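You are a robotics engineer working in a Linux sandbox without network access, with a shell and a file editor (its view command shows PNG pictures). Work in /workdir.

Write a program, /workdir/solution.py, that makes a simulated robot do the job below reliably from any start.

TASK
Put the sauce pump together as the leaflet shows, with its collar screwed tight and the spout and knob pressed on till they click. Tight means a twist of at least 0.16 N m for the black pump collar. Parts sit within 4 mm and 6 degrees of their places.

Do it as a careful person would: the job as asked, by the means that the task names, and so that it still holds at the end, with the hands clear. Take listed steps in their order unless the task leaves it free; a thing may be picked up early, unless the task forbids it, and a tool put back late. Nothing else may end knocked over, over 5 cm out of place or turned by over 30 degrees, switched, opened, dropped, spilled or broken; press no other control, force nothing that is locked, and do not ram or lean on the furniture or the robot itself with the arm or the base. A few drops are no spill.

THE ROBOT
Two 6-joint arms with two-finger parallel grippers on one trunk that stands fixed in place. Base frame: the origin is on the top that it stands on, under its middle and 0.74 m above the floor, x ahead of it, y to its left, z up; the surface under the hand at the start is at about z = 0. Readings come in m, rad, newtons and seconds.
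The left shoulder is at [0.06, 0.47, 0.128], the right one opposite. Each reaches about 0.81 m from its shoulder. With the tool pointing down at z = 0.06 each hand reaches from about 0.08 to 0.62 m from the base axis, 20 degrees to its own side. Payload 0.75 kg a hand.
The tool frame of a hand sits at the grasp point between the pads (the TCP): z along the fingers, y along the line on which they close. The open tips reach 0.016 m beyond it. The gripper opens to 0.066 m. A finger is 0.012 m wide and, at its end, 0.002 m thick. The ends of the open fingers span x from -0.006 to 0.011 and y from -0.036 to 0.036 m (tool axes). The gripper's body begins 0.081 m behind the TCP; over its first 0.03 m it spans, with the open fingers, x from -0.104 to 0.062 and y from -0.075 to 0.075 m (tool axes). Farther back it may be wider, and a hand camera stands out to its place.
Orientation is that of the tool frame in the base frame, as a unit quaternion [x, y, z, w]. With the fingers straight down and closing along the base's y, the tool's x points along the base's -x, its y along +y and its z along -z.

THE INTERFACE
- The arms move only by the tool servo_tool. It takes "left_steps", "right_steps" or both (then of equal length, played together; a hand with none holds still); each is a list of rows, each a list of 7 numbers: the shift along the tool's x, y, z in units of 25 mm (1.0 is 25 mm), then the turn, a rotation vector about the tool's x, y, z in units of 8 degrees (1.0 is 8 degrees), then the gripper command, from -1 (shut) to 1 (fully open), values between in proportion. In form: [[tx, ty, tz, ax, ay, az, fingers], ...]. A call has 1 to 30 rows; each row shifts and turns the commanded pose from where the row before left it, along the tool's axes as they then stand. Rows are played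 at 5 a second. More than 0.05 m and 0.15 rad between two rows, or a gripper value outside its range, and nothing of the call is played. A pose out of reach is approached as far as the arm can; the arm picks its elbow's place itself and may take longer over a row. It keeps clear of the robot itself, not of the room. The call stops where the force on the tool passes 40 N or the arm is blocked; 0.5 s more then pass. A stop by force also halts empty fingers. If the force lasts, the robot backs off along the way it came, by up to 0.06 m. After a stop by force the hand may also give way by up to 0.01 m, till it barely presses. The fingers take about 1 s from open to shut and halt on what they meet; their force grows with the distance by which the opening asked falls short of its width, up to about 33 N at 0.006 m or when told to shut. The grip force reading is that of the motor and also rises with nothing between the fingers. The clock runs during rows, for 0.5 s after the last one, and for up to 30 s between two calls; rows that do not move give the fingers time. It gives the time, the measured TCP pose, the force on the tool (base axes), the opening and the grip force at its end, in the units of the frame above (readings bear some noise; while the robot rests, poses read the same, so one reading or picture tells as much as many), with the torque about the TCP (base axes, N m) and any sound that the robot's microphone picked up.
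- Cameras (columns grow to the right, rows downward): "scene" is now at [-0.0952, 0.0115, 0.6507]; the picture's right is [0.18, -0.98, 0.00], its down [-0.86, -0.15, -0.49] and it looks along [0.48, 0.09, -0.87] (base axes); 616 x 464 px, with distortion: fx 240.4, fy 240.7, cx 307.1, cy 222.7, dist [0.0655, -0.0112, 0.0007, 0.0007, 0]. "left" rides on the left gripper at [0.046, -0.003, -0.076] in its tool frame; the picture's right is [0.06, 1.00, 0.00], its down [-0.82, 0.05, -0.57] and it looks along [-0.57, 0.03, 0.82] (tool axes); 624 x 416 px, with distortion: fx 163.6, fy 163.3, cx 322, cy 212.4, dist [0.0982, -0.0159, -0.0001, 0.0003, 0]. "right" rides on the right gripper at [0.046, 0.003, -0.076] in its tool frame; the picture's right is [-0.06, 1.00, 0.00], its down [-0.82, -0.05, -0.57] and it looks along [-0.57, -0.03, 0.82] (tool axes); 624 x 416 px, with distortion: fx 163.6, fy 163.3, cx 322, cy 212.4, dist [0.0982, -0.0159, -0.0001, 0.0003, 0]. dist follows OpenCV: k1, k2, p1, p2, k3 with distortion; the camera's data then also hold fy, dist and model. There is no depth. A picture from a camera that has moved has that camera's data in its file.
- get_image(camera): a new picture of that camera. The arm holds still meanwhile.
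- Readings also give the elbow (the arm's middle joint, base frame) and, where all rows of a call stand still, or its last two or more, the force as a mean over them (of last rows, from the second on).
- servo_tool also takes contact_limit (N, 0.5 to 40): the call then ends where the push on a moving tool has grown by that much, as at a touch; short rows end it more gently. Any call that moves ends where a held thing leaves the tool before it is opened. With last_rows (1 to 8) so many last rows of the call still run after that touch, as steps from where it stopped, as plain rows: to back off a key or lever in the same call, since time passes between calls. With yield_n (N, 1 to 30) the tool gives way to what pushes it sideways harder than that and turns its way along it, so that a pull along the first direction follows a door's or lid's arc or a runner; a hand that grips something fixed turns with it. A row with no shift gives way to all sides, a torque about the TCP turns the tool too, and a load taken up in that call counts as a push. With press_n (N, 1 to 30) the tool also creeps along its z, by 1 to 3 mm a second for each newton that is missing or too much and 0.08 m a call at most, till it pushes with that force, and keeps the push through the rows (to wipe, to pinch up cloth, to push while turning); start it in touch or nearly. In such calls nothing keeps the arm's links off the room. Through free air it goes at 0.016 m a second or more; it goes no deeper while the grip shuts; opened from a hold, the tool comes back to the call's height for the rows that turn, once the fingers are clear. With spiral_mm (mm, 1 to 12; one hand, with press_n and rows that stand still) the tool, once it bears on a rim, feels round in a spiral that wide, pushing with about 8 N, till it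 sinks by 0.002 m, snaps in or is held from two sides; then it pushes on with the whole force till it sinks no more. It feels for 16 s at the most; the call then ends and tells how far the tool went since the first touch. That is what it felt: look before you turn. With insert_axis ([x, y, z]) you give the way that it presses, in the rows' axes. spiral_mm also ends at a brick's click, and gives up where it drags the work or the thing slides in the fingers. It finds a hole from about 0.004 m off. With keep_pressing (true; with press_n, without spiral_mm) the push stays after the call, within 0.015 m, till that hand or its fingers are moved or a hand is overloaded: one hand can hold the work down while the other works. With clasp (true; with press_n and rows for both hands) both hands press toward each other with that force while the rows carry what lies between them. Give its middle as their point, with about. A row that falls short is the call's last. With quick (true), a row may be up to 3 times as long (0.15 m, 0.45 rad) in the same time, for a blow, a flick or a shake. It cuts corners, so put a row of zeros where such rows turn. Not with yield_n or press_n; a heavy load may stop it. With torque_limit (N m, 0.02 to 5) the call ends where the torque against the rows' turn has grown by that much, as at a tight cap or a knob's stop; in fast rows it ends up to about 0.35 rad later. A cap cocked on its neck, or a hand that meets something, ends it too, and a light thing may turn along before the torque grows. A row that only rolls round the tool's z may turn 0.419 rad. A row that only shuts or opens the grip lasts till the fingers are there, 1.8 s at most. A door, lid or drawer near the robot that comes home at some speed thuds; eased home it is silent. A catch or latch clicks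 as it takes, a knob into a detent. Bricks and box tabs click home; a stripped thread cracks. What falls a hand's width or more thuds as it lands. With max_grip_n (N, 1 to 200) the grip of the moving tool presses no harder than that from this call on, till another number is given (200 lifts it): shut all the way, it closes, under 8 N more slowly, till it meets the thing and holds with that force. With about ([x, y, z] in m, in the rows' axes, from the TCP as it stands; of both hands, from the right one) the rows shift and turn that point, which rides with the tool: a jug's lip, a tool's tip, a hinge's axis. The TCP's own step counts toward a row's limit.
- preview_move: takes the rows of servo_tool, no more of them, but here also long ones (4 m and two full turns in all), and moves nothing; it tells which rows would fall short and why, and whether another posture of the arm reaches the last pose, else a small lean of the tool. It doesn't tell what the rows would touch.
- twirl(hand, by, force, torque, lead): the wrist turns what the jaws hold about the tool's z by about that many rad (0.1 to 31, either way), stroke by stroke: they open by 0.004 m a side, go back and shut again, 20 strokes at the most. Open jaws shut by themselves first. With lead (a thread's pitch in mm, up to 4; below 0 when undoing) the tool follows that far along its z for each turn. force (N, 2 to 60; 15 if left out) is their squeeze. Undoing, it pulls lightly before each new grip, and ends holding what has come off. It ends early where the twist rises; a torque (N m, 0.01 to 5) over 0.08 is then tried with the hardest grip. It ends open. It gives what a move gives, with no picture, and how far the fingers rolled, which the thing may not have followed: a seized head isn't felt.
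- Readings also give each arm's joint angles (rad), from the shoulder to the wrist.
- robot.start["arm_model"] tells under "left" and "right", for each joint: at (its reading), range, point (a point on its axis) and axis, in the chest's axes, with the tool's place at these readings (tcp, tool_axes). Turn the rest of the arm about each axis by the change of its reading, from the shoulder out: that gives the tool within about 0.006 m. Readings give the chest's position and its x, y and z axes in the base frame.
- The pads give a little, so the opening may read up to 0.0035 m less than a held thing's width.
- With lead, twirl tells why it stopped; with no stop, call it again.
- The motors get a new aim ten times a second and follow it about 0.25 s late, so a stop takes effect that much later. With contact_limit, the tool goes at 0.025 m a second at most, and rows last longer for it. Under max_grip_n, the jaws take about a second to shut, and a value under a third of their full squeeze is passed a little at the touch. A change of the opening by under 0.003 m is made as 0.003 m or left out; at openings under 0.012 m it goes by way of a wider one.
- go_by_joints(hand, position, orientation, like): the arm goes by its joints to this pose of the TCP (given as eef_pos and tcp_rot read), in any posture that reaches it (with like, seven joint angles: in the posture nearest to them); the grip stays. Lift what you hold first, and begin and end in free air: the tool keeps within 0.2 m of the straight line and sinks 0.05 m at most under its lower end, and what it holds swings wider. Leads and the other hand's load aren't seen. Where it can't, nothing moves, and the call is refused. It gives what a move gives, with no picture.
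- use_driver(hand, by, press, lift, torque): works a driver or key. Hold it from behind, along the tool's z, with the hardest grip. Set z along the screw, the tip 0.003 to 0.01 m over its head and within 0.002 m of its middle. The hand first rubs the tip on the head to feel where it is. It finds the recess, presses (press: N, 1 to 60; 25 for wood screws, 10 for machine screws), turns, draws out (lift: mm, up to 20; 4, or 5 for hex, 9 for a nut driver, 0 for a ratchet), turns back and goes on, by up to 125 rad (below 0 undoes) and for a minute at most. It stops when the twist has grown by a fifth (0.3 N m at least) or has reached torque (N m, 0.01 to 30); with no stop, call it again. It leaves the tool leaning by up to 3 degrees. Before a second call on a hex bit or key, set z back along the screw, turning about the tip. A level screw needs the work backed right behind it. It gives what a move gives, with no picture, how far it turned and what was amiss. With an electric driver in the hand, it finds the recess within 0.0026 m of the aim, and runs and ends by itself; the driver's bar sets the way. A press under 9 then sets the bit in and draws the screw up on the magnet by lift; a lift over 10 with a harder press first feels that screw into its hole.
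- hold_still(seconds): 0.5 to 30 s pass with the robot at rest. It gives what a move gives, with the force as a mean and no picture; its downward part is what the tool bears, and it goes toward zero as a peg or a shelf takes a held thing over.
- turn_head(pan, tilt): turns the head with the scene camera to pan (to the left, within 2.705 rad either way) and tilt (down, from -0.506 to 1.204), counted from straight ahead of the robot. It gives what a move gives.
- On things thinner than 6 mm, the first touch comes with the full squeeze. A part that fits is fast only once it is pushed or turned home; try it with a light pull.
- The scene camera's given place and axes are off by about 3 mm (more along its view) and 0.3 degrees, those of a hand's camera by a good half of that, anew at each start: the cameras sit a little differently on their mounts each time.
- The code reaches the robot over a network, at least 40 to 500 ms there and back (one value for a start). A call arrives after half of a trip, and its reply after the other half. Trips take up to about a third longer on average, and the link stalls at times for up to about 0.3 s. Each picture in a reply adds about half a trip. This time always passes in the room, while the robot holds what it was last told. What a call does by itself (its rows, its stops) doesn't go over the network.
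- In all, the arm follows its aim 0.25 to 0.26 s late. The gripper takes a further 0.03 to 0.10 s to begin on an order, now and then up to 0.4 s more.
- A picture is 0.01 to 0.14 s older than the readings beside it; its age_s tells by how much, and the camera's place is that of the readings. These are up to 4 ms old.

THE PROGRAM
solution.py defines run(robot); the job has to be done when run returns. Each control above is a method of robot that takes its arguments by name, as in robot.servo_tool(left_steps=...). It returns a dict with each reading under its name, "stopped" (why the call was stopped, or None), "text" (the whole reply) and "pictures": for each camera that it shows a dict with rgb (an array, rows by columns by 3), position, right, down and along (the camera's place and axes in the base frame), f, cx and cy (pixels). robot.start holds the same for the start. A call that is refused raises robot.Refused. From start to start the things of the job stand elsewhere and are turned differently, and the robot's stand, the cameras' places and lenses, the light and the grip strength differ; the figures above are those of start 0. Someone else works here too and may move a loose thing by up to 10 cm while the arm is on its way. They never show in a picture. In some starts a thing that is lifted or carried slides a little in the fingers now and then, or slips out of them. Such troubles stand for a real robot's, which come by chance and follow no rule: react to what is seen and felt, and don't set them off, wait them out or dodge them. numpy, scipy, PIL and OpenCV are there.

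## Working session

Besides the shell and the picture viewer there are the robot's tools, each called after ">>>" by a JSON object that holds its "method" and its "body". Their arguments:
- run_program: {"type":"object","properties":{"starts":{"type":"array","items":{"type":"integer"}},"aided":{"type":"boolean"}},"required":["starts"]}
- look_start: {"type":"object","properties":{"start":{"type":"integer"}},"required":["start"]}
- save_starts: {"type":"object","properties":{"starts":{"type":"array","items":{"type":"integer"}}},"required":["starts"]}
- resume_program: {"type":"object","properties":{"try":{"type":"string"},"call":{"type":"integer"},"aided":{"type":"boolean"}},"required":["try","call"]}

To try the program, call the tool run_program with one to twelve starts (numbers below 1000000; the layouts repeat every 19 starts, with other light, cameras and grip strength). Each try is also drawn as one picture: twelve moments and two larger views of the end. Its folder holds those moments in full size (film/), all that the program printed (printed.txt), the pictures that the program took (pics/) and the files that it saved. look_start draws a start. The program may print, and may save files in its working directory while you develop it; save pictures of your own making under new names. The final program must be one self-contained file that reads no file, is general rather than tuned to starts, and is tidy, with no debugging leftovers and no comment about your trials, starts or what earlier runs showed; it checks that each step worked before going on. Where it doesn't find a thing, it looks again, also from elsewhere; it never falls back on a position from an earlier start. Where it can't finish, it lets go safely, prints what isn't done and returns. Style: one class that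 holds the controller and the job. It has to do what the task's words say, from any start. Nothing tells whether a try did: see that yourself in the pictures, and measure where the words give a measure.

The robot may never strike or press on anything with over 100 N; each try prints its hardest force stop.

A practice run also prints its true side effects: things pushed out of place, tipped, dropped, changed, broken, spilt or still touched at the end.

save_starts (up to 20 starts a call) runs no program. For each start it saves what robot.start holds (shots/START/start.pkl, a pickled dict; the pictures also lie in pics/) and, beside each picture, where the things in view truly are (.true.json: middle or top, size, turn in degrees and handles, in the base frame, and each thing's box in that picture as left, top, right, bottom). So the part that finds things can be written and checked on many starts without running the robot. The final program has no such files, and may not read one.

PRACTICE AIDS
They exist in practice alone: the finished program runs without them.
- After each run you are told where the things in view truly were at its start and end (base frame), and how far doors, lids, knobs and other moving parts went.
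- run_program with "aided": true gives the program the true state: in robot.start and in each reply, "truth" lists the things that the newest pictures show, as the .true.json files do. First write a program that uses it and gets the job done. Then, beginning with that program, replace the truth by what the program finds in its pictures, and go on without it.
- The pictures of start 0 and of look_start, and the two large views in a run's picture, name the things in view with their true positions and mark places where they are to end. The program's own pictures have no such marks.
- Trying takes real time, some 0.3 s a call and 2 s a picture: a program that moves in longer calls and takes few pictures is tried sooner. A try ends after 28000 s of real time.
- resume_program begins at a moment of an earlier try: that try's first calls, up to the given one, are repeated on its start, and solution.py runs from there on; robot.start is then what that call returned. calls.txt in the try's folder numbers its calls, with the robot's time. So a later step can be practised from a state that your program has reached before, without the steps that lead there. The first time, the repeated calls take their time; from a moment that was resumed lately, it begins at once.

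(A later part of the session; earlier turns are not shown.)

```bash
cd /workdir && cat src/d_filter.py src/e_vision.py
```

```text
class Trouble(Exception):
    """A step did not go as it should."""


class PumpFitter:
    """Estimates where things are, plans and plays the arms' moves, and does the job."""

    def __init__(self, robot):
        self.robot = robot
        self.random = np.random.default_rng(0)
        self.readings, self.joints, self.wishes, self.aims, self.astray = {}, {}, {}, {}, set(SIDE)
        self.grips = dict.fromkeys(SIDE, FULL_OPENING)
        self.ways = {hand: np.zeros(6) for hand in SIDE}
        self.trims = {hand: np.zeros(6) for hand in SIDE}
        self.slots, size = {}, 0
        for name in (*SIDE, *EYES.values(), *THINGS):
            self.slots[name] = slice(size, size + (24 if name in SIDE else 6))
            size = self.slots[name].stop
        self.state, self.cov = np.zeros(size), np.zeros((size, size))
        self.parents, self.anchors = {}, dict.fromkeys(THINGS, frame(-UP))
        self.merits = {name: float(name in STOWED) for name in SOUGHT}
        self.traces, self.done, self.clicked = {}, set(), set()
        for name, anchor in STOWED.items():
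            self.put(name, "holder", anchor, spread(0.7, (0.6, 0.6, 2)))
        self.note(robot.start)
        for camera in EYES:
            view = picture(camera, robot.start["pictures"][camera])
            if camera in SIDE:
                self.cov[self.slots[camera], self.slots[camera]] = np.diag(ARM_ERRORS ** 2)
                self.put(view.eye, camera, inverse(self.read_pose(camera)) @ view.read, spread((1.3, 1.3, 2.5), 0.2))
                # The open fingers in its picture tell how the camera sits on the hand.
                self.accept(self.fitted(view, [camera], self.cov))
            else:
                self.put(view.eye, None, view.read, spread((2.5, 2.5, 4), 0.3))

    # ----------------------------------------------------------------------------------- filter

    def read_pose(self, hand):
        return frame(self.readings[hand + "_eef_pos"], Rotation.from_quat(self.readings[hand + "_tcp_rot"]).as_matrix())

    def note(self, reply):
        """Takes in the readings of a reply."""
        self.readings.update(reply)
        for hand in SIDE:
            self.follow(hand, self.read_pose(hand))
        for hand in SIDE:
            name = self.held(hand)
            if name in SNAPPING and any(sound in str(reply.get("heard")) for sound in ("snap", "click")):
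                self.clicked.add(name)
            if name and self.readings[hand + "_gripper_width"] < 0.6 * PARTS[name].width:
                self.lose(name)
                self.lose_aim(hand)
                raise Trouble(f"the {name} has slipped out of the fingers")
        return reply

    def follow(self, hand, pose):
        """Sets a hand's joints from its pose as read; what was learnt of its wobble fades as it moves."""
        joints = np.delete(self.readings[hand + "_joint angles"], 2)
        for _ in range(3):
            tool, points, axes = chain(hand, joints)
            rates = adjoint(inverse(tool)) @ np.r_[np.cross(points, axes).T, axes.T]
            joints = joints + np.linalg.solve(rates.T @ rates + 1e-6 * np.eye(6), rates.T @ untwist(inverse(tool) @ pose))
        keep = np.exp(-2 * np.linalg.norm(joints - self.joints.get(hand, joints)))
        wobble = slice(self.slots[hand].stop - 6, self.slots[hand].stop)
        self.state[wobble] *= keep
        self.cov[wobble] *= keep
        self.cov[:, wobble] *= keep
        self.cov[wobble, wobble] += np.diag((1 - keep ** 2) * ARM_ERRORS[-6:] ** 2)
        self.joints[hand] = joints

    def held(self, hand):
        return next((name for name in PARTS if self.parents.get(name) == hand), None)

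    def load(self, hand):
        return PARTS[self.held(hand)].mass if self.held(hand) else 0.0

    def known(self):
        return [name for name in THINGS if self.root(name) in self.parents]

    def root(self, name):
        """The outermost thing that a thing sits in or on, or the thing itself."""
        return self.root(self.parents[name]) if self.parents.get(name) in THINGS else name

    def family(self, root):
        """A thing and all that sits in or on it."""
        return [root] + [name for child in THINGS if self.parents.get(child) == root for name in self.family(child)]

    def true_tool(self, hand, joints, state=None):
        """Where the tool truly is at these joint readings, and how that follows from the arm's errors."""
        stand, offsets, flex, wobble = (self.state if state is None else state)[self.slots[hand]].reshape(4, 6)
        torques = weight_torques(hand, joints, self.load(hand))
        tool, points, axes = chain(hand, joints + offsets + flex * torques)
        shoulder = frame(SHOULDER[hand])
        tool = shoulder @ twist(stand) @ inverse(shoulder) @ tool @ twist(wobble)
        columns = np.r_[np.cross(points, axes).T, axes.T]
        return tool, np.c_[adjoint(shoulder), columns, columns * torques, adjoint(tool)]

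    def joints_for(self, hand, tool, slack=0.0):
        """The joint readings at which the tool truly has this pose, or None where it is out of reach."""
        stand, offsets, flex, wobble = self.state[self.slots[hand]].reshape(4, 6)
        shoulder = frame(SHOULDER[hand])
        joints = solve(hand, shoulder @ inverse(shoulder @ twist(stand)) @ tool @ inverse(twist(wobble)), slack)
        return None if joints is None else joints - offsets - flex * weight_torques(hand, joints, self.load(hand))

    def located(self, name, state=None):
        """The pose of a hand, camera or thing, and how its small motions follow from the state's."""
        state = self.state if state is None else state
        if name is None:
            return np.eye(4), np.zeros((6, len(state)))
        pose, rates = self.located(self.parents.get(name), state)
        if name in SIDE:
            pose, rates[:, self.slots[name]] = self.true_tool(name, self.joints[name], state)
        else:
            pose = pose @ self.anchors[name] @ twist(state[self.slots[name]])
            rates[:, self.slots[name]] = adjoint(pose)
        return pose, rates

    def pose(self, name, within=None):
        return inverse(self.located(within)[0]) @ self.located(name)[0]

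    def put(self, name, parent, anchor, doubt):
        """Starts a fresh estimate of a thing, in its parent's frame (None is the table)."""
        slot = self.slots[name]
        self.parents[name], self.anchors[name] = parent, anchor
        self.state[slot] = self.cov[slot] = self.cov[:, slot] = 0
        self.cov[slot, slot] = np.diag(doubt ** 2)

    def snapshot(self):
        return dict(self.parents), dict(self.anchors), self.state.copy(), self.cov.copy()

    def restore(self, snapshot):
        self.parents, self.anchors, self.state, self.cov = snapshot

    def attach(self, name, parent):
        """From now on the thing moves with this parent."""
        (pose, rates), (base, base_rates) = self.located(name), self.located(parent)
        change = np.eye(len(self.state))
        change[self.slots[name]] = adjoint(inverse(pose)) @ (rates - base_rates)
        self.cov = change @ self.cov @ change.T
        self.parents[name], self.anchors[name] = parent, inverse(base) @ pose
        self.state[self.slots[name]] = 0

    def doubt(self, name):
        """Has a thing sought anew, beginning round its last place."""
        self.traces[name], self.merits[name] = self.pose(name)[:3, 3], 0.0

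    def lose(self, name):
        self.doubt(name)
        self.done.discard(name)
        del self.parents[name]

    def loosened(self, name, doubt=None):
        """The covariance if a thing may have moved: about the pads if it is held, else about its foot."""
        pose, parent = self.pose(name), self.parents[name]
        if doubt is None:
            doubt = SLIDE if parent in SIDE else MISFIT if parent else NUDGE
        pivot = self.pose(parent) @ frame(PAD) if parent in SIDE else frame(pose[:3, 3])
        effect = adjoint(inverse(pose) @ pivot) * doubt
        cov = self.cov.copy()
        cov[self.slots[name], self.slots[name]] += effect @ effect.T
        return cov

    # ----------------------------------------------------------------------------------- vision

    def shoot(self, camera):
        view = picture(camera, self.robot.get_image(camera=camera)["pictures"][camera])
        if camera in SIDE:
            self.follow(camera, view.read @ inverse(self.anchors[view.eye]))
            view.mask = finger_mask(view, self.pose(view.eye, camera), self.readings[camera + "_gripper_width"])
        else:
            self.anchors[view.eye] = view.read
        view.balls = np.vstack([self.balls(hand, self.joints[hand]) for hand in SIDE if hand != camera])
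        return view

    def balls(self, hand, joints, opening=None):
        opening = self.readings[hand + "_gripper_width"] if opening is None else opening
        return np.vstack([hand_balls(self.true_tool(hand, joints)[0], opening), arm_balls(hand, joints)])

    def in_sight(self, view, points, state=None, but=()):
        """Whether each point (base frame) shows in the picture, with nothing known in front of it."""
        camera = self.located(view.eye, state)[0]
        eye, local = camera[:3, 3], mapped(inverse(camera), points)
        seen = (local[:, 2] > 0.015) & (np.hypot(local[:, 0], local[:, 1]) < 1.9 * local[:, 2])
        seen &= sample(view.mask, pixels(view, local), cv2.INTER_NEAREST, 1) == 0
        for name in (*self.known(), None):
            if name not in but and seen.any():
                back = inverse(self.located(name, state)[0])
                seen[seen] = ~blocked(SHAPES[name or "stand"], mapped(back, points[seen]), mapped(back, eye))
        rays, centres = points[seen] - eye, view.balls[:, :3] - eye
        lengths = np.linalg.norm(rays, axis=1)[:, None]
        along = (rays / lengths @ centres.T).clip(0, lengths)
        aside = (centres ** 2).sum(1) - 2 * along * (rays / lengths @ centres.T) + along ** 2
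        seen[seen] = (aside > view.balls[:, 3] ** 2).all(1)
        return seen

    def marks(self, view, names, state):
        """The points on these things' edges that should show in the picture."""
        eye, count, parts = self.located(view.eye, state)[0][:3, 3], 10, []
        for index, name in enumerate(names):
            pose = self.located(name, state)[0]
            points, steps = edge_points(SHAPES[name], mapped(inverse(pose), eye), count)
            parts.append((points, steps, np.full(len(points), index), mapped(pose, points)))
        points, steps, owners, world = map(np.concatenate, zip(*parts))
        seen = self.in_sight(view, world, state)
        return Bag(names=names, points=points[seen], steps=steps[seen], owners=owners[seen],
                   edges=np.flatnonzero(seen) // count)

    def projected(self, view, marks, state):
        """Where the marks show, their normals and weights, and how they move with their things' poses."""
        camera, camera_rates = self.located(view.eye, state)
        located = [self.located(name, state) for name in marks.names]
        poses = np.array([inverse(camera) @ pose for pose, _ in located])
        axes = poses[marks.owners, :3, :3]
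        local = np.einsum("nij,nj->ni", axes, marks.points) + poses[marks.owners, :3, 3]
        places = pixels(view, local)
        slopes = np.stack([pixels(view, local + 1e-5 * axes[..., k]) - places for k in range(3)], -1) / 1e-5
        along = np.einsum("nij,nj->ni", slopes, marks.steps)
        lengths = np.linalg.norm(along, axis=1) + 1e-9
        return Bag(places=places, normals=along[:, ::-1] * [1, -1] / lengths[:, None], weights=np.minimum(lengths / 4, 1),
                   slopes=np.concatenate([slopes, np.cross(marks.points[:, None], slopes)], -1),
                   scales=view.focal[0] / np.linalg.norm(local, axis=1),
                   rates=np.array([adjoint(inverse(pose)) @ (rates - camera_rates) for pose, rates in located]))

    def guesses(self, view, marks, cov):
        """Changes of the state, as likely as cov says, that lay the marks on edges of the picture."""
        shown = self.projected(view, marks, self.state)
        values, vectors = np.linalg.eigh(cov)
        root = vectors * np.sqrt(values.clip(0))
        moves = np.einsum("nij,njk->nik", shown.slopes, (shown.rates @ root)[marks.owners])
        basis = np.linalg.eigh(np.einsum("n,nij,nik->jk", shown.weights, moves, moves, optimize=True))[1][:, :-8:-1]
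        moves = (moves @ basis).astype(np.float32)
        squares = (moves ** 2).sum(1)
        reach = np.sqrt(shown.weights @ squares ** 2 / (shown.weights @ squares + 1e-9)) + 1e-3
        if reach.max() < 1.3:
            return []
        crowd = self.random.normal(0, 1.3, (2500, len(reach))) * (reach > 0.5)
        pull = 0.004 * np.sqrt(shown.weights.sum())
        for blur in (4, 2.5, 2.5, 1.5, 1.5, 1, 1):
            if blur > 1.5 * reach.max():
                continue
            places = shown.places.astype(np.float32) + np.tensordot(crowd.astype(np.float32), moves, (1, 2))
            scores = edge_match(view, blur, places, shown.normals) @ shown.weights - pull * (crowd ** 2).sum(1)
            best = distinct(crowd * reach, scores, 1.3 * blur, 30)
            leaders, crowd = crowd[best], np.repeat(crowd[best], 30, axis=0)
            crowd += self.random.normal(size=crowd.shape) * np.minimum(0.5 * blur / reach, 0.4) * (reach > 0.5)
            crowd[::30] = leaders
        return list(leaders[:5] @ (root @ basis).T)

    def refined(self, view, names, cov, step, wide=2.0):
        """Fits the things to the picture's edges from a guessed step of the state (an iterated Kalman update)."""
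        marks = self.marks(view, names, self.state + step)
        count, edges = len(names), np.unique(marks.edges, return_inverse=True)[1]
        member = np.eye(count)[marks.owners]
        same_edge = np.eye(edges.max(initial=0) + 1)[edges]
        gain, shares, surety = np.zeros((6 * count, 6 * count)), np.zeros(count), np.zeros(count)
        pulls = np.zeros(6 * count)
        rates = np.zeros((6 * count, len(step)))
        for width in (wide, 0.65 * wide, 0.8, 0.8) if len(edges) else ():
            shown = self.projected(view, marks, self.state + step)
            rates = shown.rates.reshape(6 * count, -1)
            slopes = np.einsum("nk,ni,nij->nkj", member, shown.normals, shown.slopes).reshape(len(edges), -1)
            peaks = edge_peaks(view, shown.places, shown.normals, 2.5 * width + 1)
            prior, start = rates @ cov @ rates.T, slopes @ (rates @ step)
            bias = 0.25 ** 2 + (shown.scales * np.array([SHAPES[name].blur for name in names])[marks.owners]) ** 2
            offsets = np.zeros(len(edges))
            for _ in range(4):
                found, sure = nearest_edges(peaks, offsets, width)
                weights = shown.weights * sure / (0.7 * width) ** 2
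                # The points of one edge share an error of the model, so they count as less than their sum.
                shared = same_edge.T @ (slopes * weights[:, None])
                total = same_edge.T @ weights + same_edge.sum(0) / (same_edge.T @ bias)
                weighted = weights[:, None] * (slopes - same_edge @ (shared / total[:, None]))
                information = weighted.T @ slopes
                solved = np.linalg.solve(np.eye(6 * count) + information @ prior,
                                         np.c_[weighted.T @ (found + start), information])
                pulls, gain = solved[:, 0], solved[:, 1:]
                offsets = slopes @ (prior @ pulls) - start
            step = cov @ (rates.T @ pulls)
            shares, surety = member.T @ shown.weights, member.T @ (shown.weights * sure)
        strain = pulls @ rates @ step
        return Bag(step=step, cov=cov, rates=rates, gain=gain, score=(surety - 0.35 * shares).sum() - 0.15 * strain,
                   shares=dict(zip(names, shares)), sure=dict(zip(names, surety / (shares + 1e-9))))

    def fitted(self, view, names, cov):
        marks = self.marks(view, names, self.state)
        steps = [np.zeros_like(self.state)] + (self.guesses(view, marks, cov) if len(marks.points) > 8 else [])
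        return max((self.refined(view, names, cov, step) for step in steps), key=lambda fit: fit.score)

    def accept(self, fit):
        spill = fit.cov @ fit.rates.T
        cov = fit.cov - spill @ fit.gain @ spill.T
        self.state, self.cov = self.state + fit.step, (cov + cov.T) / 2

    def hue(self, view, name, state, unseen=0):
        """How well the picture's colours suit a thing: from -1 to 1, or unseen where they do not show."""
        pose, camera, votes = self.located(name, state)[0], self.located(view.eye, state)[0], [[], []]
        for colour, sign, points in SHAPES[name].spots:
            points = mapped(pose, points)
            points = mapped(inverse(camera), points[self.in_sight(view, points, state)])
            if len(points):
                votes[sign < 0].append(sign * sample(colour_map(view, colour), pixels(view, points)).mean())
        return min(np.mean(votes[0] or unseen), min(votes[1], default=1) + 0.5)

    def judged(self, view, fit):
        """Adds to a fit, for each thing that shows enough of itself, how surely it is there (0 to 1)."""
        fit.verdicts = {name: sure + 0.3 * min(self.hue(view, name, self.state + fit.step), 0) * SHAPES[name].vivid
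                        for name, sure in fit.sure.items() if fit.shares[name] > 6}
        return fit

    def support(self, fit, name):
        """How well a fit bears out where a thing is, with all that it carries (nan: it does not show)."""
        family = [kin for kin in self.family(name) if kin in fit.verdicts]
        return np.average([fit.verdicts[kin] for kin in family], weights=[fit.shares[kin] for kin in family]) if family else np.nan

    def refitted(self, view, fit, name):
        """The fit, or a clearly better one in which this thing has moved. A held part may have swung between the pads."""
        start = anchor = self.anchors[name]
        for swing in SWINGS if self.parents[name] in SIDE else [0]:
            if not swing or self.support(fit, name) < CERTAIN + 0.04:
                self.anchors[name] = frame(PAD, turn(1, swing)) @ frame(-PAD) @ start
                other = self.judged(view, self.fitted(view, self.known(), self.loosened(name)))
                if (other.score > fit.score + 2 + 0.04 * sum(other.shares[kin] for kin in self.family(name))
                        and not self.support(other, name) < self.support(fit, name) + 0.03):
                    fit, anchor = other, self.anchors[name]
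        self.anchors[name] = anchor
        return fit

    def look(self, camera, *watched):
        """Takes a picture and learns from it; watched things are also sought a little way off."""
        view = self.shoot(camera)
        names, view.verdicts = self.known(), {}
        if not names:
            return view
        fit = self.judged(view, self.fitted(view, names, self.cov))
        for name in watched:
            if name in names:
                fit = self.refitted(view, fit, name)
        view.verdicts, view.shares = fit.verdicts, fit.shares
        trusted = [name for name in names if view.verdicts.get(name, 0) > SURE]
        for name in trusted:
            self.merits[name] = max(self.merits[name], view.verdicts[name])
        if trusted:
            self.accept(self.refined(view, trusted, fit.cov, fit.step))
        return view

    def sightings(self, view, root, rest, near):
        """Poses on the table at which a thing, resting in this way, would best explain the picture."""
        camera = self.pose(view.eye)
        eye, back = camera[:3, 3], inverse(camera).astype(np.float32)
        family = [(SHAPES[name], rest @ self.pose(name, root)) for name in self.family(root)]
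        height = max(mapped(pose, model.skin)[:, 2].max() for model, pose in family)
        size = max(np.abs(mapped(pose, model.skin)[:, :2]).max() for model, pose in family)
        blur = 1.5 if size < 0.15 else 4
        pace = 2.3 * blur * (eye[2] + 0.03) / view.focal[0]
        spots = np.mgrid[-0.4:0.8:pace, -0.7:0.7:pace, :1].reshape(3, -1).T
        spots = spots[np.linalg.norm(spots[:, :2] - near[:2], axis=1) < near[2]]
        spots = spots[np.any([self.in_sight(view, spots + z * UP, but=self.family(root)) for z in (0.01, height)], axis=0)]
        for name in (*self.known(), None):
            if name not in self.family(root):
                spots = spots[clearance(SHAPES[name or "stand"], mapped(inverse(self.pose(name)), spots + 0.007 * UP)) > 0.012]
        if not len(spots):
            return []
        bearings = np.arctan2(*(spots - eye).T[1::-1])
        distance = np.median(np.linalg.norm((spots - eye)[:, :2], axis=1))
        period = 2 * np.pi if len(family) > 1 or lean_of(rest) > 0.1 else SHAPES[root].period
        rows = []
        for aspect in np.arange(0, period + 1e-3, min(pace / size, 15 * DEG)):
            local_eye = turn(2, -aspect) @ [-distance, 0, eye[2]]
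            cos, sin = (wave(bearings + aspect).astype(np.float32)[:, None] for wave in (np.cos, np.sin))

            def shown(points):
                x, y, z = points.T.astype(np.float32)
                world = np.stack([cos * x - sin * y, sin * x + cos * y, z + 0 * cos], -1)
                return pixels(view, mapped(back, world + spots[:, None].astype(np.float32)))

            def facing(points):
                return ~np.any([blocked(model, mapped(inverse(pose), points), mapped(inverse(pose), local_eye))
                                for model, pose in family], axis=0)

            edges = [(mapped(pose, points), steps @ pose[:3, :3].T) for model, pose in family
                     for points, steps in [edge_points(model, mapped(inverse(pose), local_eye), 8)]]
            points, steps = map(np.vstack, zip(*edges))
            lengths = np.cumsum(np.linalg.norm(steps, axis=1) * facing(points))
            chosen = np.searchsorted(lengths, (np.arange(48) + 0.5) / 48 * lengths[-1])
            places = shown(points[chosen])
            along = shown(points[chosen] + steps[chosen]) - places
            normals = along[..., ::-1] * [1, -1] / (np.linalg.norm(along, axis=-1, keepdims=True) + 1e-6)
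            scores = edge_match(view, blur, places, normals).mean(1) * blur / 1.5
            for colour, sign, points in SHAPES[root].spots:
                points = mapped(rest, points)
                points = points[facing(points)]
                votes = sign * sample(colour_map(view, colour), shown(points)).mean(1) if len(points) else -sign
                scores += 0.06 * (1 + SHAPES[root].vivid) * (votes - 1)
            best = np.argsort(-scores)[:40]
            rows.append(np.c_[scores[best], spots[best, :2], bearings[best] + aspect])
        rows = np.vstack(rows)
        keys = np.c_[rows[:, 1:3] / pace, 4 * np.cos(rows[:, 3]) * (period > 0), 4 * np.sin(rows[:, 3]) * (period > 0)]
        return [frame((x, y, 0), turn(2, yaw)) @ rest for _, x, y, yaw in rows[distinct(keys, rows[:, 0], 1.6, 20)]]

    def find(self, view, name, near):
        """Seeks a thing on the table within a circle (x, y, radius), and in the places made for it.
        If it is not found, all stays as it was."""
        saved = self.snapshot()
        self.put(name, None, frame(-UP), spread(0, 0))
        places = [(None, pose) for rest in RESTS.get(name, [np.eye(4)]) for pose in self.sightings(view, name, rest, np.array(near))]
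        if name in PARTS and name in self.traces:
            places += [(seat.base, seat.anchor) for seat in self.seats(name)] + [("holder", STOWED.get(name))] * (name in STOWED)
        family, best, still = self.family(name), (max(FOUND, self.merits[name]), None), np.zeros_like(self.state)
        for parent, anchor in places:
            if parent is not None and parent not in self.known():
                continue
            for wide in (2.0 + 2 * (name == "leaflet"), 1.5):
                self.put(name, parent, anchor, spread(0, 0))
                fit = self.refined(view, family, self.loosened(name), still, wide)
                anchor = anchor @ twist(fit.step[self.slots[name]])
            sure = sum(fit.sure[kin] * fit.shares[kin] for kin in family) / (sum(fit.shares.values()) + 2)
            model = SHAPES[name]
            hue = self.hue(view, name, self.state + fit.step, -model.vivid) if model.spots else 1
            merit = sure + 0.15 * (1 + model.vivid) * (hue - 1)
            if merit > best[0] and (parent or self.gap(mapped(anchor, model.skin), family).min() > -0.006):
                best = (merit, (parent, anchor))
        if best[1] is None:
            self.restore(saved)
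            return False
        self.merits[name] = best[0]
        self.put(name, *best[1], spread(0, 0))
        self.accept(self.refined(view, family, self.loosened(name), still))
        return True

    def gap(self, points, but=()):
        """How far each point lies from the things (all but these) and from the robot's stand."""
        return np.min([clearance(SHAPES[name or "stand"], mapped(inverse(self.pose(name)), points))
                       for name in (*self.known(), None) if name is None or name not in but], axis=0)
```

```bash
cd /workdir && cat src/f_motion.py src/g_plan.py
```

```text
    # ----------------------------------------------------------------------------------- motion

    def play(self, hand, aims):
        """Sends the motors' aim through these poses, five a second."""
        rows = []
        for aim in aims:
            step = untwist(inverse(self.aims[hand]) @ aim) / spread(25, 8)
            rows.append([*step.tolist(), float(2 * self.grips[hand] / FULL_OPENING - 1)])
            self.aims[hand] = aim
        for first in range(0, len(rows), 30):
            reply = self.note(self.robot.servo_tool(**{hand + "_steps": rows[first:first + 30]}))
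            if reply["stopped"] or "out of reach" in reply["text"]:
                self.lose_aim(hand)
            if reply["stopped"]:
                break
        return reply

    def aim_for(self, hand, joints, force=None):
        """The aim that holds the joints at these angles against sag and friction, pressing down with a force (N).
        The friction turns round wherever a joint's way does."""
        wish = joints + self.trims[hand]
        if force is None:
            self.ways[hand] = np.clip(self.ways[hand] + (wish - self.wishes[hand]) / 0.0015, -1, 1)
        self.wishes[hand] = wish
        return chain(hand, wish + servo_offset(hand, joints, self.load(hand) - (force or 0) / 9.81, self.ways[hand]))[0]

    def lose_aim(self, hand):
        """After the robot has moved the aim by itself, it is known only roughly."""
        self.astray.add(hand)
        self.ways[hand][:] = self.trims[hand][:] = 0
        self.wishes[hand] = self.joints[hand]
        self.aims[hand] = self.aim_for(hand, self.joints[hand])

    def regain_aim(self, hand):
        """Sets the aim outright, where the tool hangs in free air."""
        self.lose_aim(hand)
        aim = self.aims[hand]
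        self.note(self.robot.go_by_joints(hand=hand, position=aim[:3, 3].tolist(),
                                          orientation=Rotation.from_matrix(aim[:3, :3]).as_quat().tolist(),
                                          like=np.insert(self.joints[hand], 2, 0).tolist()))
        self.astray.discard(hand)

    def glide(self, hand, path, speed, free=True):
        """Moves through joint angles, aiming ahead by the sag and friction. In free air, what is missed trims the aim."""
        path = np.array(path)
        tools = [chain(hand, joints)[0] for joints in path]
        steps = np.array([untwist(inverse(a) @ b) for a, b in zip(tools, tools[1:])])
        turning = min(0.45, 4.5 * speed)
        times = np.r_[0, np.cumsum(np.max([np.linalg.norm(steps[:, :3], axis=1) / speed,
                                           np.linalg.norm(steps[:, 3:], axis=1) / turning,
                                           np.abs(np.diff(path, axis=0)).max(1) / 0.6], axis=0))]
        shares = np.linspace(0, 1, int(5 * times[-1]) + 3)
        shares = (shares - np.sin(2 * np.pi * shares) / (4 * np.pi)) * times[-1]
        path = np.array([np.interp(shares, times, column) for column in path.T]).T
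        aims = [self.aim_for(hand, joints) for joints in path[1:]]
        reply = self.play(hand, aims + aims[-1:])
        if free and (reply["stopped"] or np.linalg.norm((tools[-1] - self.read_pose(hand))[:3, 3]) > 0.018):
            self.lose_aim(hand)
            raise Trouble(f"the {hand} arm was held up on its way")
        if free:
            self.trims[hand] += np.clip(path[-1] - self.joints[hand], -0.02, 0.02)
        return reply

    def straight(self, hand, start, end):
        """Joint angles along a straight move of the tool, or None where it leaves the arm's reach."""
        step = untwist(inverse(start) @ end)
        count = int(max(np.linalg.norm(step[:3]) / 0.01, np.linalg.norm(step[3:]) / 0.08)) + 2
        path = [self.joints_for(hand, start @ twist(step * share), 0.04) for share in np.linspace(0, 1, count)]
        if any(joints is None for joints in path) or np.abs(np.diff(path, axis=0)).max() > 0.5:
            return None
        return path

    def slide(self, hand, tool, speed=0.04, start=None):
        """Moves the tool straight to a pose; through free air, unless it goes on from an earlier goal (start)."""
        path = self.straight(hand, self.pose(hand) if start is None else start, tool)
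        if path is None:
            raise Trouble(f"a pose is out of the {hand} arm's reach")
        return self.glide(hand, path, speed, start is None)

    def steer(self, hand, tool):
        """Trims the aim by a share of what the tool lies off this pose."""
        joints = self.joints_for(hand, tool, 0.1)
        if joints is not None:
            self.trims[hand] += 0.45 * np.clip(joints - self.joints[hand], -0.01, 0.01)

    def stir(self, hand, tool, part, radius, wiggle):
        """Moves a part that bears on a rim round in a level spiral, turning it to and fro, till it drops in."""
        top = self.pose(hand)[2, 3]
        for half in range(6):
            angles = (half + np.linspace(0, 1, 13)) * np.pi
            moves = [frame(radius * angle / (6 * np.pi) * turn(2, angle)[:, 0], turn(2, wiggle * np.sin(2.5 * angle)))
                     for angle in angles]
            tools = [frame(part[:3, 3]) @ move @ frame(-part[:3, 3]) @ tool for move in moves]
            self.trace(hand, tools, 0.007)
            if top - self.pose(hand)[2, 3] > 0.0018:
                break
        self.trace(hand, [tools[-1], tool], 0.007)

    def trace(self, hand, tools, speed, free=False):
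        """Moves through poses that lie close together."""
        path = [self.joints_for(hand, tool, 0.06) for tool in tools]
        if any(joints is None for joints in path):
            raise Trouble(f"a pose is out of the {hand} arm's reach")
        return self.glide(hand, path, speed, free)

    def bear(self, hand, force, tool=None):
        """Presses straight down with this force (N), at a pose or where the tool stands."""
        aim = self.aim_for(hand, self.joints[hand] if tool is None else self.joints_for(hand, tool, 0.1), force)
        return self.play(hand, [between(self.aims[hand], aim, share) for share in (0.25, 0.5, 0.75, 1, 1, 1)])

    def twist_on(self, hand):
        """The twist (N m) against a clockwise turn about the vertical, from the wrist's last motor."""
        axis = self.read_pose(hand)[:3, 2]
        return np.dot(self.readings[hand + "_torque"], axis) / axis[2]

    def room(self, hand, path, opening=None, carried=None, but=()):
        """The least gap between an arm, with what it carries (name, pose in the tool), and the rest, along a path."""
        rows = []
        for joints in path:
            balls = self.balls(hand, joints, opening)
            if carried:
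                skin = mapped(self.true_tool(hand, joints)[0] @ carried[1], SHAPES[carried[0]].skin)
                balls = np.vstack([balls, np.c_[skin, np.zeros(len(skin))]])
            rows.append(balls)
        balls = np.vstack(rows)
        gaps = self.gap(balls[:, :3], (*but, carried and carried[0]))
        if None not in but:
            gaps = np.minimum(gaps, balls[:, 2])
        return (gaps - balls[:, 3]).reshape(len(rows), -1).min(1)

    def travel(self, hand, tool):
        """Goes to a pose by a way that keeps clear of everything."""
        if hand in self.astray:
            self.regain_aim(hand)
        name, start, goal = self.held(hand), self.joints[hand], self.joints_for(hand, tool, 0.04)
        if goal is None:
            raise Trouble(f"a pose is out of the {hand} arm's reach")
        carried = name and (name, self.pose(name, hand))
        opening = max(self.grips[hand], self.readings[hand + "_gripper_width"])
        ends = self.room(hand, [start, goal], opening, carried)

        def raised(pose, by, back):
            return self.straight(hand, pose, shifted(pose, by * UP - back * pose[:3, 2])) if by + back else []

        def ways():
            lifts = [(0, 0), (0.04, 0), (0, 0.04), (0.09, 0), (0.05, 0.05), (0.16, 0), (0.1, 0.08)]
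            outs, ins = ([(sum(lift), path) for lift in lifts for path in [raised(pose, *lift)] if path is not None]
                         for pose in (self.pose(hand), tool))
            pairs = sorted(((a + b, out, into[::-1]) for a, out in outs for b, into in ins), key=lambda pair: pair[0])
            for _, out, into in pairs:
                yield [start, *out, *into, goal]
            for _ in range(150):
                _, out, into = pairs[self.random.integers(len(pairs))]
                via = (start + goal) / 2 + self.random.normal([0, -0.25, 0, 0, -0.1, 0], [0.4, 0.3, 0.3, 0.3, 0.3, 0.6])
                yield [start, *out, np.clip(via, LOWEST, HIGHEST), *into, goal]

        best = (np.inf, None)
        for count, way in enumerate(ways()):
            path = [start] + [joints for a, b in zip(way, way[1:])
                              for joints in np.linspace(a, b, int(np.abs(b - a).max() / 0.05) + 2)[1:]]
            tools = np.array([self.true_tool(hand, joints)[0] for joints in path])
            wanted = np.min([gap - 0.001 + 0.15 * np.linalg.norm((tools - end)[:, :3, 3], axis=1)
                             for gap, end in zip(ends, tools[[0, -1]])], axis=0).clip(None, 0.03)
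            shortfall = ((wanted - self.room(hand, path, opening, carried)) / (wanted.clip(0) + 0.004)).max()
            if name:
                # A part that is carried aslant may swing in the fingers.
                leans = [lean_of(tool @ carried[1]) for tool in tools]
                shortfall = max(shortfall, min(0.8, (max(leans) - max(leans[0], leans[-1]) - 10 * DEG) / (25 * DEG)))
            best = min(best, (shortfall, path), key=lambda pair: pair[0])
            if best[0] < min(0.05 + 0.01 * count, 0.5):
                break
        if best[0] > 0.85:
            raise Trouble(f"no clear way was found for the {hand} arm")
        self.glide(hand, best[1], 0.1 if name else 0.14)

    def squeeze(self, hand, opening):
        """Sets the fingers, and gives the opening that they come to."""
        self.grips[hand] = opening
        self.play(hand, [self.aims[hand]] * 7)
        return self.readings[hand + "_gripper_width"]

    def park(self, hand):
        """Takes a hand out of the way of the other, and out of the scene camera's view."""
        rest = frame((0.26, 0.5 * SIDE[hand], 0.33), pointing(0, 0))
        if np.linalg.norm(self.pose(hand)[:3, 3] - rest[:3, 3]) > 0.05:
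            self.travel(hand, rest)

    # --------------------------------------------------------------------------------- planning

    @staticmethod
    def grasp(name, heading, tilt):
        """The tool's pose in a part's frame."""
        return frame(PARTS[name].grip, pointing(heading, tilt)) @ frame(-PAD)

    def reach_cost(self, hand, tool, lift):
        """How awkward it is to work at a pose, to rise from it and to back away from it (inf: impossible)."""
        costs = []
        for pose in (tool, shifted(tool, lift * UP), tool @ frame(-STANDOFF * UP)):
            joints = self.joints_for(hand, pose)
            if joints is None:
                return np.inf
            near_limits = (1 - np.minimum(joints - LOWEST, HIGHEST - joints) / [0.3, 0.3, 0.4, 0.5, 0.3, 0.3]).clip(0)
            costs.append((near_limits ** 2).sum() + joints ** 2 @ [0, 0, 0, 0.2, 0, 0.02])
        return max(costs)

    def crowding_cost(self, hand, tool, lift, name, pose, own):
        """How near the arm comes to other things when it works on a part at this pose (inf: it would touch)."""
        opening, carried = PARTS[name].opening, (name, inverse(tool) @ pose)
        path = [self.joints_for(hand, shifted(tool, by * UP)) for by in (0, lift / 2, lift)]
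        path += [self.joints_for(hand, tool @ frame(-by * UP)) for by in (STANDOFF / 2, STANDOFF)]
        if any(joints is None for joints in path) or self.room(hand, path, opening, but=[name]).min() < -0.001:
            return np.inf
        gap = min(self.room(hand, path, opening, but=[name, *own, None]).min(),
                  self.room(hand, path[2:3], opening, carried, but=[*own, None])[0] + 0.01)
        return 2 * max(0, 1 - gap / 0.03) ** 2

    @staticmethod
    def fits_hand(name, grasp):
        """Whether the fingers can shut in this grasp with nothing but their pads meeting the part."""
        balls = np.vstack([hand_balls(grasp, opening) for opening in (PARTS[name].opening, PARTS[name].width + 0.004)])
        return np.all(clearance(SHAPES[name], balls[:, :3]) > balls[:, 3] - 0.0005)

    def placing(self, name, hand, grasp, goals):
        """The best of the goals for a part in this grasp. A round part may be spun at will."""
        anchors = [(goal, goal.anchor @ frame(axes=turn(2, spin))) for goal in goals
                   for spin in ([0] if SHAPES[name].period else HEADINGS)]
        bases = {goal.base: self.pose(goal.base) for goal in goals}
        options = [(self.reach_cost(hand, bases[goal.base] @ anchor @ grasp, goal.gates[0] + HOVER) + goal.cost, goal, anchor)
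                   for goal, anchor in anchors]
        best = Bag(cost=np.inf)
        for cost, goal, anchor in sorted(options, key=lambda option: option[0]):
            if cost < best.cost:
                pose = bases[goal.base] @ anchor
                cost += self.crowding_cost(hand, pose @ grasp, goal.gates[0] + HOVER, name, pose,
                                           self.family("well") if goal.base else [])
            if cost < best.cost:
                best = Bag(**{**vars(goal), "cost": cost, "anchor": anchor, "hand": hand})
        return best

    def plan(self, name, goals, start=None):
        """The best hand and grasp to take a part to one of the goals; or, if it is held, the best goal."""
        spec, parent = PARTS[name], self.parents[name] if start is None else None
        if parent in SIDE:
            return self.placing(name, parent, self.pose(parent, name), goals)
        start = self.pose(name) if start is None else start
        lift, own = spec.gates[0] + HOVER if parent == spec.base else spec.lift, self.family(self.root(parent)) if parent else []
        options = [(self.reach_cost(hand, start @ grasp, lift) + spec.veer(heading)
                    + 3 * (tilt - spec.tilt) ** 2, hand, heading, tilt, grasp)
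                   for heading in HEADINGS for tilt in TILTS for grasp in [self.grasp(name, heading, tilt)]
                   if self.fits_hand(name, grasp) for hand in SIDE]
        best, placings = Bag(cost=np.inf), {}
        for cost, hand, heading, tilt, grasp in sorted(options, key=lambda option: option[0]):
            key = (hand, tilt, heading * SHAPES[name].period)
            if cost < best.cost and key not in placings:
                placings[key] = self.placing(name, hand, grasp, goals).cost
            cost += placings.get(key, 0)
            if cost < best.cost:
                cost += self.crowding_cost(hand, start @ grasp, lift, name, start, own)
            if cost < best.cost:
                best = Bag(cost=cost, hand=hand, grasp=grasp, lift=lift, tilt=tilt, heading=heading)
        return best

    def stroke(self):
        """The hand and the run of grasps that turn the collar clockwise best."""
        pose, best = self.pose("collar"), (-np.inf, None, None)
        for hand in SIDE:
            for tilt in np.arange(0, 31, 6) * DEG:
                run = []
                for heading in np.arange(540, 0, -15) * DEG:
                    tool = pose @ self.grasp("collar", heading, tilt)
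                    cost = self.reach_cost(hand, tool, 0) + 0.5 * tilt
                    if cost < np.inf:
                        cost += self.crowding_cost(hand, tool, 0, "collar", pose, self.family("well"))
                    joints = self.joints_for(hand, tool)
                    if cost == np.inf or run and np.abs(joints - run[-1][2]).max() > 0.5:
                        run = []
                    if cost < np.inf:
                        run = run[-14:] + [(heading, cost, joints)]
                    for first in range(len(run) - 2):
                        merit = np.log(run[first][0] - heading) - 2 * max(cost for _, cost, _ in run[first:])
                        if merit > best[0]:
                            best = (merit, hand, [self.grasp("collar", angle, tilt)
                                                  for angle in np.arange(run[first][0], heading - DEG, -STROKE_STEP)])
        if best[1] is None:
            raise Trouble("neither hand can turn the collar")
        return best[1:]

    def seats(self, name):
        """Where a part belongs. The well takes the body either way round."""
        spec = PARTS[name]
        return [Bag(base=spec.base, anchor=frame(axes=turn(2, yaw)) @ spec.seat, gates=spec.gates, cost=0)
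                for yaw in ((0, np.pi) if name == "body" else (0,))]

    def later_cost(self, anchor):
        """How awkward the later steps will be, if the body goes into the well this way round."""
        saved = self.snapshot()
        self.put("body", "well", anchor, spread(0, 0))
        barrel = mapped(self.pose("body"), PARTS["body"].grip)
        cost = 10 * max(0, min(np.linalg.norm((barrel - place)[:2]) for place in SHOULDER.values()) - 0.48)
        for name, spec in list(PARTS.items())[1:]:
            if name in self.known():
                cost += min(self.plan(name, self.seats(name)).cost, 2 * AWKWARD)
            self.put(name, spec.base, spec.seat, spread(0, 0))
        self.restore(saved)
        return cost

    def stopovers(self, name):
        """Free places on the table where a part can be set down."""
        spots = np.mgrid[0.14:0.4:0.02, -0.3:0.31:0.02, :1].reshape(3, -1).T
        goals = []
        for yaw in np.arange(0, SHAPES[name].period + 1e-3, np.pi / 4)[:8]:
            skin = SHAPES[name].skin @ turn(2, yaw).T
            free = spots[self.gap((spots[:, None] + skin).reshape(-1, 3), [name]).reshape(len(spots), -1).min(1) > 0.035]
            for centre in (self.pose(name)[:3, 3], (0.2, 0, 0)) if len(free) else ():
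                anchor = frame(free[np.argmin(np.linalg.norm(free - centre, axis=1))], turn(2, yaw))
                goals.append(Bag(base=None, anchor=anchor, gates=[0.004], cost=0))
        return goals

    def goals(self, name):
        """The seats of a part, and also stopovers if the direct way is awkward."""
        seats = self.seats(name)
        if name == "body":
            later = [self.later_cost(seat.anchor) for seat in seats]
            for seat, cost in zip(seats, later):
                seat.cost = cost - min(later)
        stopovers = self.stopovers(name) if self.plan(name, seats).cost > AWKWARD else []
        for goal in stopovers:
            goal.cost = self.plan(name, seats, goal.anchor).cost + 0.7 * AWKWARD
        return seats + stopovers

    def chosen(self, name, goals):
        way = self.plan(name, goals)
        if way.cost == np.inf:
            raise Trouble(f"neither hand can take the {name} to its place")
        return way
```

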